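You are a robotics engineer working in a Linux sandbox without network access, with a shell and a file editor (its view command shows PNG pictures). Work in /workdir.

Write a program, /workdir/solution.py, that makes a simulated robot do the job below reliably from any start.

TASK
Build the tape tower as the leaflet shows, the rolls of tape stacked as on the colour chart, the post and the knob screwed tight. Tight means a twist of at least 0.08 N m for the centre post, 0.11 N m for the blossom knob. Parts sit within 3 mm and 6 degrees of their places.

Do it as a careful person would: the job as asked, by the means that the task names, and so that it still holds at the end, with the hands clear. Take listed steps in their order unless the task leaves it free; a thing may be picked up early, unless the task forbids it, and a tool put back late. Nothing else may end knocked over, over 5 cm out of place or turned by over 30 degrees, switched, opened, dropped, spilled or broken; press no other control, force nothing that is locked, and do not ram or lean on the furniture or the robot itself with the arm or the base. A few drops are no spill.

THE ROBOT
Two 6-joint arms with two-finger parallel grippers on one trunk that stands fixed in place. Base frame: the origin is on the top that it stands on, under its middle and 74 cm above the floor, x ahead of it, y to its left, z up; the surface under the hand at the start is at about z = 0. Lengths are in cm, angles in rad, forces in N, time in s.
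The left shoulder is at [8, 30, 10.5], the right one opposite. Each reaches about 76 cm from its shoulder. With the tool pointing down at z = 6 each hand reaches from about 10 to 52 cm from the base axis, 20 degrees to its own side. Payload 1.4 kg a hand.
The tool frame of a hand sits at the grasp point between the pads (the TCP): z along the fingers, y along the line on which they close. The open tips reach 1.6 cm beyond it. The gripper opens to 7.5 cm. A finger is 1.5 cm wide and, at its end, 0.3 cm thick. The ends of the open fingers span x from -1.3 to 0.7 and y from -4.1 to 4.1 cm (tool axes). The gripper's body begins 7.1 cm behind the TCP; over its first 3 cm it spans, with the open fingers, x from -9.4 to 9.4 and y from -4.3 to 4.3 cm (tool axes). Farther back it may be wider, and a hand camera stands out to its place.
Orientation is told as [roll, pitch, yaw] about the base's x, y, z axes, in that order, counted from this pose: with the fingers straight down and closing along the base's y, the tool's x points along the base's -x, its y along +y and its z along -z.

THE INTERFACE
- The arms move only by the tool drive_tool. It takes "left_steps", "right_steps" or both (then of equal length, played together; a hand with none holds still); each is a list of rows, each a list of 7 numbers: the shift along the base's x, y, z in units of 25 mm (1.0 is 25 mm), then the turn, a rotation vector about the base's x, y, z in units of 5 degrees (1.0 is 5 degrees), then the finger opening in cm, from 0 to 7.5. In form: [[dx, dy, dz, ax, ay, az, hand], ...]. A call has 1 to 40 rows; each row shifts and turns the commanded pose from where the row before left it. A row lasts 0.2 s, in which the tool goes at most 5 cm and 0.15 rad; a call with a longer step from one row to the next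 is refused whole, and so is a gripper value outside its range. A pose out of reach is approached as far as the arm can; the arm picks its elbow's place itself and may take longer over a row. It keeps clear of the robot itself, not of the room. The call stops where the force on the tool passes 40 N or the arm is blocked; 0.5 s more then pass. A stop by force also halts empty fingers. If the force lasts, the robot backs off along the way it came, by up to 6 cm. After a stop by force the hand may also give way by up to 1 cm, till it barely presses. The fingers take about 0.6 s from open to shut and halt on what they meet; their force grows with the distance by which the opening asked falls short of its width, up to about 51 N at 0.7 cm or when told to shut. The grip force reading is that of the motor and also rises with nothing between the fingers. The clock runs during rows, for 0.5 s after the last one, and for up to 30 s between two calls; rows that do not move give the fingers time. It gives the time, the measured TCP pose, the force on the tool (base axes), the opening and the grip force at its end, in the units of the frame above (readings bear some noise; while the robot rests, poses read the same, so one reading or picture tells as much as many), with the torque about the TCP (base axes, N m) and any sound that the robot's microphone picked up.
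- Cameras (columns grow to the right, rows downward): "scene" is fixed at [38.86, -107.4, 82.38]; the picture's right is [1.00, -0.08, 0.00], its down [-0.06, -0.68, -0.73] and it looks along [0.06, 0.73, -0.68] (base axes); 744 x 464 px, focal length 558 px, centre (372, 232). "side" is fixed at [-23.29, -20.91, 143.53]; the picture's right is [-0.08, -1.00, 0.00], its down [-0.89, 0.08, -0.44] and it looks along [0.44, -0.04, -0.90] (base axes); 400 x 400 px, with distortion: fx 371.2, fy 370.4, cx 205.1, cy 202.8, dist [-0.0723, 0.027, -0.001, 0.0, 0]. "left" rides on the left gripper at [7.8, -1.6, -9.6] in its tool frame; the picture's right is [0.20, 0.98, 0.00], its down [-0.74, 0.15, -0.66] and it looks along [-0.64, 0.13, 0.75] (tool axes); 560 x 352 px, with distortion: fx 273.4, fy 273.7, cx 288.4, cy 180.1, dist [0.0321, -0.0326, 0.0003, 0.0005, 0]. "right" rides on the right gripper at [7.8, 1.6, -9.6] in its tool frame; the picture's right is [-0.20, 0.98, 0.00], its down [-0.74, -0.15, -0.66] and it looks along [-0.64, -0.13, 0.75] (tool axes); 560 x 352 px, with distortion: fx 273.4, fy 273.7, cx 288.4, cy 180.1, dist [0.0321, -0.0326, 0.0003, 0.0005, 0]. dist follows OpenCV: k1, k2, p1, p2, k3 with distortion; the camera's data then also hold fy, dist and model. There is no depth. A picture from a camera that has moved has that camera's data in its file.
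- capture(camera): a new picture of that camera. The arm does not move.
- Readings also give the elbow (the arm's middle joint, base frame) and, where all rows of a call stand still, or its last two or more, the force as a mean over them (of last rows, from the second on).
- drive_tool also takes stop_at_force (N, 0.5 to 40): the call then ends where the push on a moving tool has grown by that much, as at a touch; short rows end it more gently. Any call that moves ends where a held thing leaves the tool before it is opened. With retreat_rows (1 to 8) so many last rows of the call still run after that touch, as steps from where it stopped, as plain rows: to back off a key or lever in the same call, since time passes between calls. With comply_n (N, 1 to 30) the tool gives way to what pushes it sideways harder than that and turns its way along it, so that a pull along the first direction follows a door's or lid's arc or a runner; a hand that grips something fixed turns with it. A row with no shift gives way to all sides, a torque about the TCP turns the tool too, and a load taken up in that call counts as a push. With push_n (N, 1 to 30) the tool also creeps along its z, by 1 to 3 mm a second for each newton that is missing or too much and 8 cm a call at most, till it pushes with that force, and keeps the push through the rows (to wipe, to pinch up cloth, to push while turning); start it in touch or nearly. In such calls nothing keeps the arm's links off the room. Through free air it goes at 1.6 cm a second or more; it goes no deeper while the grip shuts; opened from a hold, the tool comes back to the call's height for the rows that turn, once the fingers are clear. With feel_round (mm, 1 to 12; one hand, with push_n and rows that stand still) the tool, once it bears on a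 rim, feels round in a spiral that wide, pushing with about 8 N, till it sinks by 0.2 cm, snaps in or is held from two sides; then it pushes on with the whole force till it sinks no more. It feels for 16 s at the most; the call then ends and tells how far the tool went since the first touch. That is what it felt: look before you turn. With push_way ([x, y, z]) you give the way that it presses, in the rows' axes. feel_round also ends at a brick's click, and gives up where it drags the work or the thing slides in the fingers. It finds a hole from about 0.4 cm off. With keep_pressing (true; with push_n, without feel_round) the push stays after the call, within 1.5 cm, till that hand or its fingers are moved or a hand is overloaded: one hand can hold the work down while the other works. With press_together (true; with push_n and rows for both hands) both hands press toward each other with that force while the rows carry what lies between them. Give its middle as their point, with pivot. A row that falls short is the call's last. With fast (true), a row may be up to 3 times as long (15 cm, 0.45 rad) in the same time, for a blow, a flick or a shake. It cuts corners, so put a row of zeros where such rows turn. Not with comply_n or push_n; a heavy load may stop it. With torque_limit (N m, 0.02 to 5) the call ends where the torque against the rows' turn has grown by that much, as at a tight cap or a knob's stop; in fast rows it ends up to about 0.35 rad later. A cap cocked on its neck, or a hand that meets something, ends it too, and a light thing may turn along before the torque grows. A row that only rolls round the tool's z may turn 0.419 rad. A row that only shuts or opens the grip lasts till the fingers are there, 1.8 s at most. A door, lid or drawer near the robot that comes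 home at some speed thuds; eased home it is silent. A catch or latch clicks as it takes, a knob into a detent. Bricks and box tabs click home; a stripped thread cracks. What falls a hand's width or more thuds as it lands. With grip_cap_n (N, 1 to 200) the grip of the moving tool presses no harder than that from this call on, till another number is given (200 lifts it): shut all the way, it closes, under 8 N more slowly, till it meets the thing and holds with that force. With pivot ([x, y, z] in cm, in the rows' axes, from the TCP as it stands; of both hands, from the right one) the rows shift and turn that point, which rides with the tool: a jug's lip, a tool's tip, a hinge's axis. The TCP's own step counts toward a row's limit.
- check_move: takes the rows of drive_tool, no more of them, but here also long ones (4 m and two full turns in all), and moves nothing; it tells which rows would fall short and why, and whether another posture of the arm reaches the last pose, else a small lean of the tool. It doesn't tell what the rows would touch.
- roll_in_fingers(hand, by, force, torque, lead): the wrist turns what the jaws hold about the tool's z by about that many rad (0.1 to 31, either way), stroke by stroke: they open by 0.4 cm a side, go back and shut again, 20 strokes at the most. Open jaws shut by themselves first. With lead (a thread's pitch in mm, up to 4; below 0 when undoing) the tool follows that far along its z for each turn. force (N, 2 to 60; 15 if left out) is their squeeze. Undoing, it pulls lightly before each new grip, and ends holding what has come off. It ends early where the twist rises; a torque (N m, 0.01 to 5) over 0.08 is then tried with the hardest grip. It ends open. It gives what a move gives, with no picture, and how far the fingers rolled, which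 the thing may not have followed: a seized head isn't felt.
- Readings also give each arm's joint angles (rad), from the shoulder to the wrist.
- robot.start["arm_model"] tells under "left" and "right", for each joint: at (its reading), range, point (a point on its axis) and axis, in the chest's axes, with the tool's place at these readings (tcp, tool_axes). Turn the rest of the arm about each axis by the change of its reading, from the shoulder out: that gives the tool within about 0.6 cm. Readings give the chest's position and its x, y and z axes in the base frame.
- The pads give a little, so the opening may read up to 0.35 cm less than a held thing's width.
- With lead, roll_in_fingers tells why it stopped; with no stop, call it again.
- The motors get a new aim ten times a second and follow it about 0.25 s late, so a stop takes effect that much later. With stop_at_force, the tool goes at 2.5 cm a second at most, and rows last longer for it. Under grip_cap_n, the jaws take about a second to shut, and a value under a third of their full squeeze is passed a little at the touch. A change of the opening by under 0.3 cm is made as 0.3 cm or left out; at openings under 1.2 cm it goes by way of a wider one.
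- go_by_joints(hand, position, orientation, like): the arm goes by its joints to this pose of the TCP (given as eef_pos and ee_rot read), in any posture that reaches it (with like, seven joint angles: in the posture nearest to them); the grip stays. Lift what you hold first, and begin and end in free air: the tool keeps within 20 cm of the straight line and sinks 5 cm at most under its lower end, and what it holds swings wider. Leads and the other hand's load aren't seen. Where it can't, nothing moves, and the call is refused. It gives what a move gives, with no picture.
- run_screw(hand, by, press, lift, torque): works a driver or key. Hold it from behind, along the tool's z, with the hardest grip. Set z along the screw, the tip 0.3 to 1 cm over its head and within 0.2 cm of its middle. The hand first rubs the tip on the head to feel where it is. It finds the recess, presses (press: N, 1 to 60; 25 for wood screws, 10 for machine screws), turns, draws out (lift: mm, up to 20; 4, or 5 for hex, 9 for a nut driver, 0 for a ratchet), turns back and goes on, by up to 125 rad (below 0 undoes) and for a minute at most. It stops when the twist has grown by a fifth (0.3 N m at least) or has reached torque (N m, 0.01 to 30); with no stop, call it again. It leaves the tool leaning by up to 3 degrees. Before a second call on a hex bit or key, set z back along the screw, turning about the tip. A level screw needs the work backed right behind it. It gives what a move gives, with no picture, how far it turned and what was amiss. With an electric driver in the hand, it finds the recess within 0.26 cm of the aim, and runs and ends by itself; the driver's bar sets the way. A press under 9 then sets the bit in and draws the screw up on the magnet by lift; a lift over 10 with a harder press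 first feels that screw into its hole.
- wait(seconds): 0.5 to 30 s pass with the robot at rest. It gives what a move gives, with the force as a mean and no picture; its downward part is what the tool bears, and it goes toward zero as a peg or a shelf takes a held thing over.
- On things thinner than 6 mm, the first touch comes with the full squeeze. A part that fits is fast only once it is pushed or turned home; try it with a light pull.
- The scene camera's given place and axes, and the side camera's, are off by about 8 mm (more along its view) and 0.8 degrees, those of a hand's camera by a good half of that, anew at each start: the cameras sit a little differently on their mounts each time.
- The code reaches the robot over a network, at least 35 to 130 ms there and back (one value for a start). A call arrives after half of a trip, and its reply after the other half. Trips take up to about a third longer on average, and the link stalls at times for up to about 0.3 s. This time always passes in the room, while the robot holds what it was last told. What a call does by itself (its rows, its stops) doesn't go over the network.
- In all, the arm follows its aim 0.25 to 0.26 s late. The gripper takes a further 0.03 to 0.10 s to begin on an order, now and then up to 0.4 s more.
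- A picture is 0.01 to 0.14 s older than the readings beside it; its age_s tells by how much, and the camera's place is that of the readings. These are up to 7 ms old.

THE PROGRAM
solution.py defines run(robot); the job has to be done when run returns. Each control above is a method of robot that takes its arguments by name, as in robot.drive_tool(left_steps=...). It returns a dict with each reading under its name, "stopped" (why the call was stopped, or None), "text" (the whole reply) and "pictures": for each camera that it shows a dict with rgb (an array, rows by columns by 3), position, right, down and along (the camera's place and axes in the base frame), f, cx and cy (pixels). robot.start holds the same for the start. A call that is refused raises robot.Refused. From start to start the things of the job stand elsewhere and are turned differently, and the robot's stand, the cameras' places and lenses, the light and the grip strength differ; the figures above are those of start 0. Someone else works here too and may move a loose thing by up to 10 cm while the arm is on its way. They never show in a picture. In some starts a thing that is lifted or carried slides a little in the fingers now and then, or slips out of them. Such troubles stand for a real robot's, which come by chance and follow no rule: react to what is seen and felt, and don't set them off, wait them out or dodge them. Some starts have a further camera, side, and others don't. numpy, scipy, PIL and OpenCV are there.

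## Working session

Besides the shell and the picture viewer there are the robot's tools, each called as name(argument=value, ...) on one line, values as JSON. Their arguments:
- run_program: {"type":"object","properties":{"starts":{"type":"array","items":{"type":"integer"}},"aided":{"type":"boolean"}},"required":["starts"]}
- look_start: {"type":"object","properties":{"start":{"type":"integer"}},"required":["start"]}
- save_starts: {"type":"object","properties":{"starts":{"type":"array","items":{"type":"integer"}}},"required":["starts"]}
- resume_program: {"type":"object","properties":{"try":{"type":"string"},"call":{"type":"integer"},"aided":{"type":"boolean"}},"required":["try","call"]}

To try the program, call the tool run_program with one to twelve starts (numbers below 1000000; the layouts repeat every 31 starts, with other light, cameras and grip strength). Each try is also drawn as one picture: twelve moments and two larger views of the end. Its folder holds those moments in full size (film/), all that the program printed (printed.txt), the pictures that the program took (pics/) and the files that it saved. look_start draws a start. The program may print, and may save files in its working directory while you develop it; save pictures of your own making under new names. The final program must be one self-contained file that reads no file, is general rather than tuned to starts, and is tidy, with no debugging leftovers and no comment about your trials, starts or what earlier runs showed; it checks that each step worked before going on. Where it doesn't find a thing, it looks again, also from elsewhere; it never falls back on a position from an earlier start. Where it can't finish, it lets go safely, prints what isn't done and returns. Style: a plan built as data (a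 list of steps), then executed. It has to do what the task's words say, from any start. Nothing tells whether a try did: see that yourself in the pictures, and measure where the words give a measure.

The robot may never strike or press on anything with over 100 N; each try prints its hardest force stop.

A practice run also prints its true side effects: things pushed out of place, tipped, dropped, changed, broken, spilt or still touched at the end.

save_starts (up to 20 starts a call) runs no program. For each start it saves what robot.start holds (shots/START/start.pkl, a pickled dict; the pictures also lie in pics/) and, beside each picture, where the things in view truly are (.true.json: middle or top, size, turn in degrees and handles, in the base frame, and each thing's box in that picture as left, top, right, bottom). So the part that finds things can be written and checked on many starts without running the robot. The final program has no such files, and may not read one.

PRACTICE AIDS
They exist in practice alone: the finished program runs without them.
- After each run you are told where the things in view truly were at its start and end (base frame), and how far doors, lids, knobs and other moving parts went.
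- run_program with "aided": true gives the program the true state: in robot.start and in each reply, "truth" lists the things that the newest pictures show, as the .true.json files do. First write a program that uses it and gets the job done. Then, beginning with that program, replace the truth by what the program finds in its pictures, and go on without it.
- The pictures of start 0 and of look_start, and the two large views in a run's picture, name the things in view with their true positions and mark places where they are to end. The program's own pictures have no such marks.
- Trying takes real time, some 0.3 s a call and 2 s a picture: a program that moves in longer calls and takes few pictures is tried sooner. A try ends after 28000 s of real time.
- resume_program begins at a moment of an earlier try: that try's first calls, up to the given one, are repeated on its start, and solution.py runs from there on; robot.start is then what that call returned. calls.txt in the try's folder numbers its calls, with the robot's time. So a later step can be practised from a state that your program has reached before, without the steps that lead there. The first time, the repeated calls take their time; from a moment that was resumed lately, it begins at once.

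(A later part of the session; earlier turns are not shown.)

```bash
cd /workdir; sed -n 95,253p src/p5_bench.py; cat src/p6_look.py
```

```text
# The points round the middle of a patch of the table that have to show for a part on it to be found.
PATCH = np.r_[circle(4) * 2.2 + UP, circle(4) * 1.8 + UP * SHOULDER][:, None]


class Bench:
    """All that is known of the table, and how well each patch of it has been seen."""

    def __init__(self, eye, fixed):
        self.eye, self.fixed = eye, fixed
        self.parts, self.boards, self.tower = [], [], None
        self.stands, self.load_columns = [], []
        self.beyond, self.last_loss = None, None
        foot = eye.arm.linkage.foot
        cells = np.array([(x, y, 0.0) for x in range(-12, 90, 3) for y in range(-108, 110, 3)])
        reach = np.linalg.norm(cells - foot, axis=1)
        self.cells = cells[(reach > 7) & (reach < 80)]
        self.grains = np.full(len(self.cells), 0.6)

    def columns(self, without=None):
        loose = [column for part in self.parts if part is not without for column in part.columns]
        return self.fixed + self.stands + loose + (self.tower.columns(without) if self.tower else [])

    def space(self, without=None, **options):
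        return Space(self.eye, self.columns(without), self.boards, **options)

    def screens(self):
        """Columns that block the view of the table: the robot, its load and the tower as a whole."""
        screens = self.fixed + self.load_columns + pedestal_columns(self.eye.arm.linkage.foot)[:1]
        if self.tower:
            top = max(column[4] for column in self.tower.columns())
            screens.append((*self.tower.pose.at[:2], 7.2, 0, top if self.tower.filled else BASE_TOP))
        return screens

    def in_sight(self, eye, points):
        """Which points have nothing big between them and a camera."""
        clear = ~hidden(eye, points, self.screens())
        rays = points + (eye - points) * np.linspace(0, 0.8, 12)[:, None, None]
        for board in self.boards:
            clear &= (board_distances(rays, board) > 0).all(0)
        return clear

    def patches_in_sight(self, eye, cells):
        return self.in_sight(eye, (cells + PATCH[:4] / [2, 2, 1]).reshape(-1, 3)).reshape(4, -1).all(0)

    def find_boards(self):
        """Place the leaflet and the chart; the wall is just behind the leaflet."""
        frame = self.tower.pose.turned(-60 * DEG * UP)
        leaflet, chart = (find_board(self.eye.views, board, frame) for board in (leaflet_board(), chart_board()))
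        self.boards = [board for board in (leaflet, chart) if board]
        if leaflet:
            self.boards.append(Board(leaflet.pose @ Pose([17, 0, 0]), 400.0, 200.0, 0.0, None))
        if chart:
            self.stands = [(*chart.pose.place([-0.6, side, 0])[:2], 1.9, 0, 1.4) for side in np.linspace(-7, 7, 8)]
        return bool(leaflet and chart)

    def find_base(self, views):
        """Set up the tower where these pictures show the base best."""
        found = [seen for view in views for guess in first_guesses(view, "base")[:2]
                 for seen in [sighting(view, "base", guess)] if seen]
        if found:
            best = max(found, key=lambda seen: seen.weight).pose
            self.tower = Tower(fit(views, best, base_outline, freedom(0.5, yaw=0.2)).pose)
        return bool(found)

    def note_extent(self):
        """Note how far each patch is beyond where the parts lie; so far at least does the table reach."""
        places = [part.pose.at for part in self.parts] + list(self.tower.pose.place(circle(8) * BASE_RADIUS))
        hull = cv2.convexHull(np.float32(places)[:, :2].copy())
        self.beyond = np.array([max(0, -cv2.pointPolygonTest(hull, (x, y), True)) for x, y, _ in self.cells])

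    def loose(self, kind):
        return [part for part in self.parts if part.kind == kind]

    def wanted(self, kind):
        """How many parts of a kind are not yet in the tower."""
        return KINDS[kind].count - sum(seat.kind == kind for seat in self.tower.filled)

    def update(self, view):
        """Take in all that a picture shows of the loose parts."""
        for kind in ("plate", "post", "spindle", "knob", "roll"):
            if self.wanted(kind) or self.loose(kind):
                for seen in self._update_kind(view, kind):
                    if self.eye.learning and kind == "roll":
                        self.eye.mark(view, seen)
        shown = view.sees(self.cells + PATCH).all(0) & self.patches_in_sight(view.pose.at, self.cells)
        self.grains[shown] = np.minimum(self.grains, view.grain(self.cells))[shown]

    def _update_kind(self, view, kind):
        radius, found = KINDS[kind].radius, []
        known = [part for part in self.loose(kind) if part.pose.lean < 15 * DEG]
        guesses = [part.pose for part in known] + first_guesses(view, kind)
        places = np.reshape([guess.at for guess in guesses], (-1, 3)) + UP
        for guess in itertools.compress(guesses, self.in_sight(view.pose.at, places)):
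            if any(apart(guess.at, seen.pose.at) < radius + 1 for seen in found):
                continue
            posts = [c for part in self.parts if apart(part.pose.at, guess.at) > radius + 1 for c in part.columns]
            seen = sighting(view, kind, guess, posts + self.screens())
            if seen and all(apart(seen.pose.at, other.pose.at) > radius + 1 for other in found):
                found.append(seen)
                part = next((p for p in known if apart(p.pose.at, seen.pose.at) < radius + 1), None)
                if part is None:
                    part = Part(kind, seen.pose, seen.tone)
                    self.parts.append(part)
                part.add(seen, view)
        for part in known:
            if part.view is not view and self._plain_to_see(view, part):
                part.doubts += 2 if view.bare(part.pose.place(KINDS[kind].skin)) > 0.8 else 1
                if part.doubts >= 2 and 1500 * part.doubts / view.grain(part.pose.at) ** 2 > part.weight:
                    self.forget(part)
        return found

    def _plain_to_see(self, view, part):
        points = part_balls(part.kind, part.pose)[:, :3]
        others = [column for other in self.parts for column in other.columns
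                  if apart(other.pose.at, part.pose.at) > KINDS[other.kind].radius + KINDS[part.kind].radius]
        shown = view.sees(points) & self.in_sight(view.pose.at, points + UP * 0.1) & ~hidden(view.pose.at, points, others)
        return shown.mean() > 0.9 and view.grain(part.pose.at) < 0.2

    def forget(self, part):
        """A part is no longer where it was: the table round there has to be seen again."""
        if part in self.parts:
            self.parts.remove(part)
        self.unsee(part.pose.at, 14)

    def unsee(self, at, radius):
        self.last_loss = at
        self.grains[np.linalg.norm(self.cells - at * [1, 1, 0], axis=1) < radius] = 0.6

    def discount(self, indices):
        """Expect less of patches that were looked for, whether they showed or not."""
        self.grains[indices] = np.minimum(self.grains[indices], np.minimum(self.grains[indices], 0.4) * 0.7 + 0.04)

    def rolls(self):
        """The loose rolls by their colours, shared out so that all fit best."""
        colours = [colour for colour in TAPES if all(seat.colour != colour for seat in self.tower.filled)]
        rolls = self.loose("roll")
        costs = np.reshape([tape_mismatch(roll.tone, colour) for roll in rolls for colour in colours],
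                           (len(rolls), len(colours)))
        pairs = zip(*linear_sum_assignment(np.minimum(costs, 0.4) ** 2))
        return {colours[c]: rolls[r] for r, c in pairs if costs[r, c] < 0.3}

    def part_for(self, seat):
        """The loose part that is to go to a seat; None if none is known."""
        if seat.kind == "roll":
            return self.rolls().get(seat.colour)
        return max(self.loose(seat.kind), key=lambda part: part.weight, default=None)

    def complete(self):
        return (len(self.rolls()) >= self.wanted("roll")
                and all(len(self.loose(kind)) >= self.wanted(kind) for kind in ("plate", "post", "spindle", "knob")))

    def unseen(self, near, spread):
        """For each patch of the table, how much a missing part is to be expected there."""
        free = column_gaps(np.pad(self.cells + UP, ((0, 0), (0, 1)))[:, None], self.screens()) > 1.5
        for board in self.boards:
            free &= board_distances(self.cells, board) > 1.5
        distances = np.linalg.norm(self.cells - near * [1, 1, 0], axis=1)
        chance = np.exp(-(distances / spread) ** 2 - (self.beyond / 18) ** 2)
        return free * chance * np.clip((self.grains - 0.12) / 0.25, 0.01, 1) ** 2


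# ------------------------------------------------------------ looking round

class Scout:
    """Takes the hand camera round the table."""

    # Swing toward the mast, reach, height, tilt and turn of the hand, for the first look round.
    TOUR = [(70, 19, 15, 0, 60), (65, 20, 17, 5, 0), (35, 24, 14, 0, 105), (32, 22, 17, 5, 0),
            (38, 18, 14, 0, -112), (10, 25, 20, 15, 0), (0, 26, 14, 15, 55), (-10, 26, 14, 15, -55),
            (-38, 18, 14, 0, 112), (-32, 22, 17, 5, 0), (-35, 24, 14, 0, -105), (-65, 22, 17, 5, 0),
            (-70, 22, 15, 0, -55)]
    ABOVE_ALL = ROD_TOP + 0.6

    def __init__(self, robot, side):
        self.arm = Arm(robot, side)
        self.eye = Eye(self.arm)
        idle = Eye(Arm(robot, "left" if side == "right" else "right"))
        self.bench = Bench(self.eye, mast_columns() + arm_columns(idle))
        self.foot = self.arm.linkage.foot
        self.rest = self.arm.reading
        self.dice = np.random.default_rng(0)
        self.lookout = Pose([*self.rest.at[:2], max(self.rest.at[2], 15)], tool_axes(bearing(self.rest.at - self.foot), 8 * DEG))

    def go(self, pose, space):
        self.arm.travel(space.route(self.arm.angles, self.arm.posture(pose)))

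    def can_go(self, space, poses):
        """Whether there is a way to the first of some poses, and the robot lets the tool go on through the others."""
        arm = self.arm
        try:
            way = space.route(arm.angles, arm.posture(poses[0]))
            return arm.can_pass([arm.linkage.tool(angles) for angles in way[::-4][::-1]] + [arm.order(pose) for pose in poses[1:]])
        except Trouble:
            return False

    def tour(self):
        """Look round from near the arm's foot, and find the base."""
        self.eye.adopt(View(self.arm.robot.start["pictures"][self.arm.side]), OPEN)
        self.arm.glide(self.lookout)
        inward = -np.sign(self.foot[1]) * DEG
        space = self.bench.space(floor=self.ABOVE_ALL)
        for swing, reach, height, tilt, spin in self.TOUR[::1 if self.arm.angles[0] / inward > -20 else -1]:
            pose = Pose(self.foot + reach * heading(swing * inward) + UP * height,
                        tool_axes((swing + spin) * inward, tilt * DEG))
            if space.gap([pose]) > 1.3:
                self.go(pose, space)
                self.eye.look()
        self.eye.adjust()
        if not self.bench.find_base(self.eye.views) or apart(self.bench.tower.pose.at, self.foot) > 46:
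            raise Trouble("the base is not within this arm's reach")

    def stand_down(self):
        """Go back to where the arm stood at first."""
        self.go(self.lookout, self.bench.space())
        self.arm.follow(straight(self.arm.aim, self.rest, 2.0))

    def survey(self):
        """Place the base, the boards and the parts, and look further till nothing is missing."""
        self.tour()
        self.bench.find_boards()
        for view in self.eye.views:
            self.bench.update(view)
        for _ in range(14):
            if self.bench.complete():
                break
            self.bench.note_extent()
            self.peer(self.bench.unseen(self.bench.tower.pose.at, 50))
        self.eye.calibrate()
        self.bench.find_base(self.eye.views)
        self.bench.find_boards()
        self.bench.note_extent()
        self.eye.stop_learning()

    def outlooks(self):
        """Poses of the tool from which to look at the table."""
        for swing, reach, height, tilt, spin in itertools.product(
                range(-105, 106, 15), (16, 24, 32, 40, 48, 55), (14.2, 18), (0, 15, 30), (0, -50, 50, -105, 105)):
            pose = Pose(self.foot + reach * heading(swing * DEG) + UP * height, tool_axes((swing + spin) * DEG, tilt * DEG))
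            angles = self.arm.linkage.solve(pose, margin=4 * DEG)
            if angles is not None:
                yield pose, angles

    def peer(self, interest):
        """Look from about where the patches of most interest show best."""
        bench, lens, now = self.bench, self.eye.latest, self.arm.angles
        chosen = np.argsort(-interest)[:250]
        cells, space = bench.cells[chosen], bench.space(floor=self.ABOVE_ALL)

        def gains(pose, angles):
            camera = pose @ self.eye.mount()
            fineness = np.clip((0.36 - lens.grain(cells, camera)) / 0.2, 0, 1)
            ease = self.dice.uniform(0.8, 1) / (1 + 0.1 * length(angles - now))
            return interest[chosen] * lens.sees(cells + PATCH, camera).all(0) * fineness * ease

        def loss(outlook):
            pose, gain = outlook
            return gain @ ~bench.patches_in_sight((pose @ self.eye.mount()).at, cells) if space.gap([pose]) > 2 else np.inf

        outlooks = [(pose, gains(pose, angles)) for pose, angles in self.outlooks()]
        best = itertools.islice(ranked([(-outlook[1].sum(), outlook) for outlook in outlooks], loss), 40)
        pose, gain = next((outlook for outlook, _ in best if self.can_go(bench.space(), outlook[:1])), (None, None))
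        if pose is None:
            bench.discount(chosen[:60])
            return
        self.go(pose, bench.space())
        bench.discount(chosen[gain > 0])
        bench.update(self.eye.look())


def working_sides(start):
    """Both arms' names, first that of the arm on whose side the scene camera shows the rolls."""
    view = View(start["pictures"]["scene"])
    middle = np.array([(x, y, 0.0) for x in range(10, 50, 2) for y in range(-45, 45, 2)])
    view.develop(np.nanmedian(view.sample(view.project(middle), view.rgb), 0))
    rolls = filter(None, (sighting(view, "roll", guess) for guess in first_guesses(view, "roll")))
    return ("left", "right") if sum(seen.pose.at[1] for seen in rolls) > 0 else ("right", "left")
```

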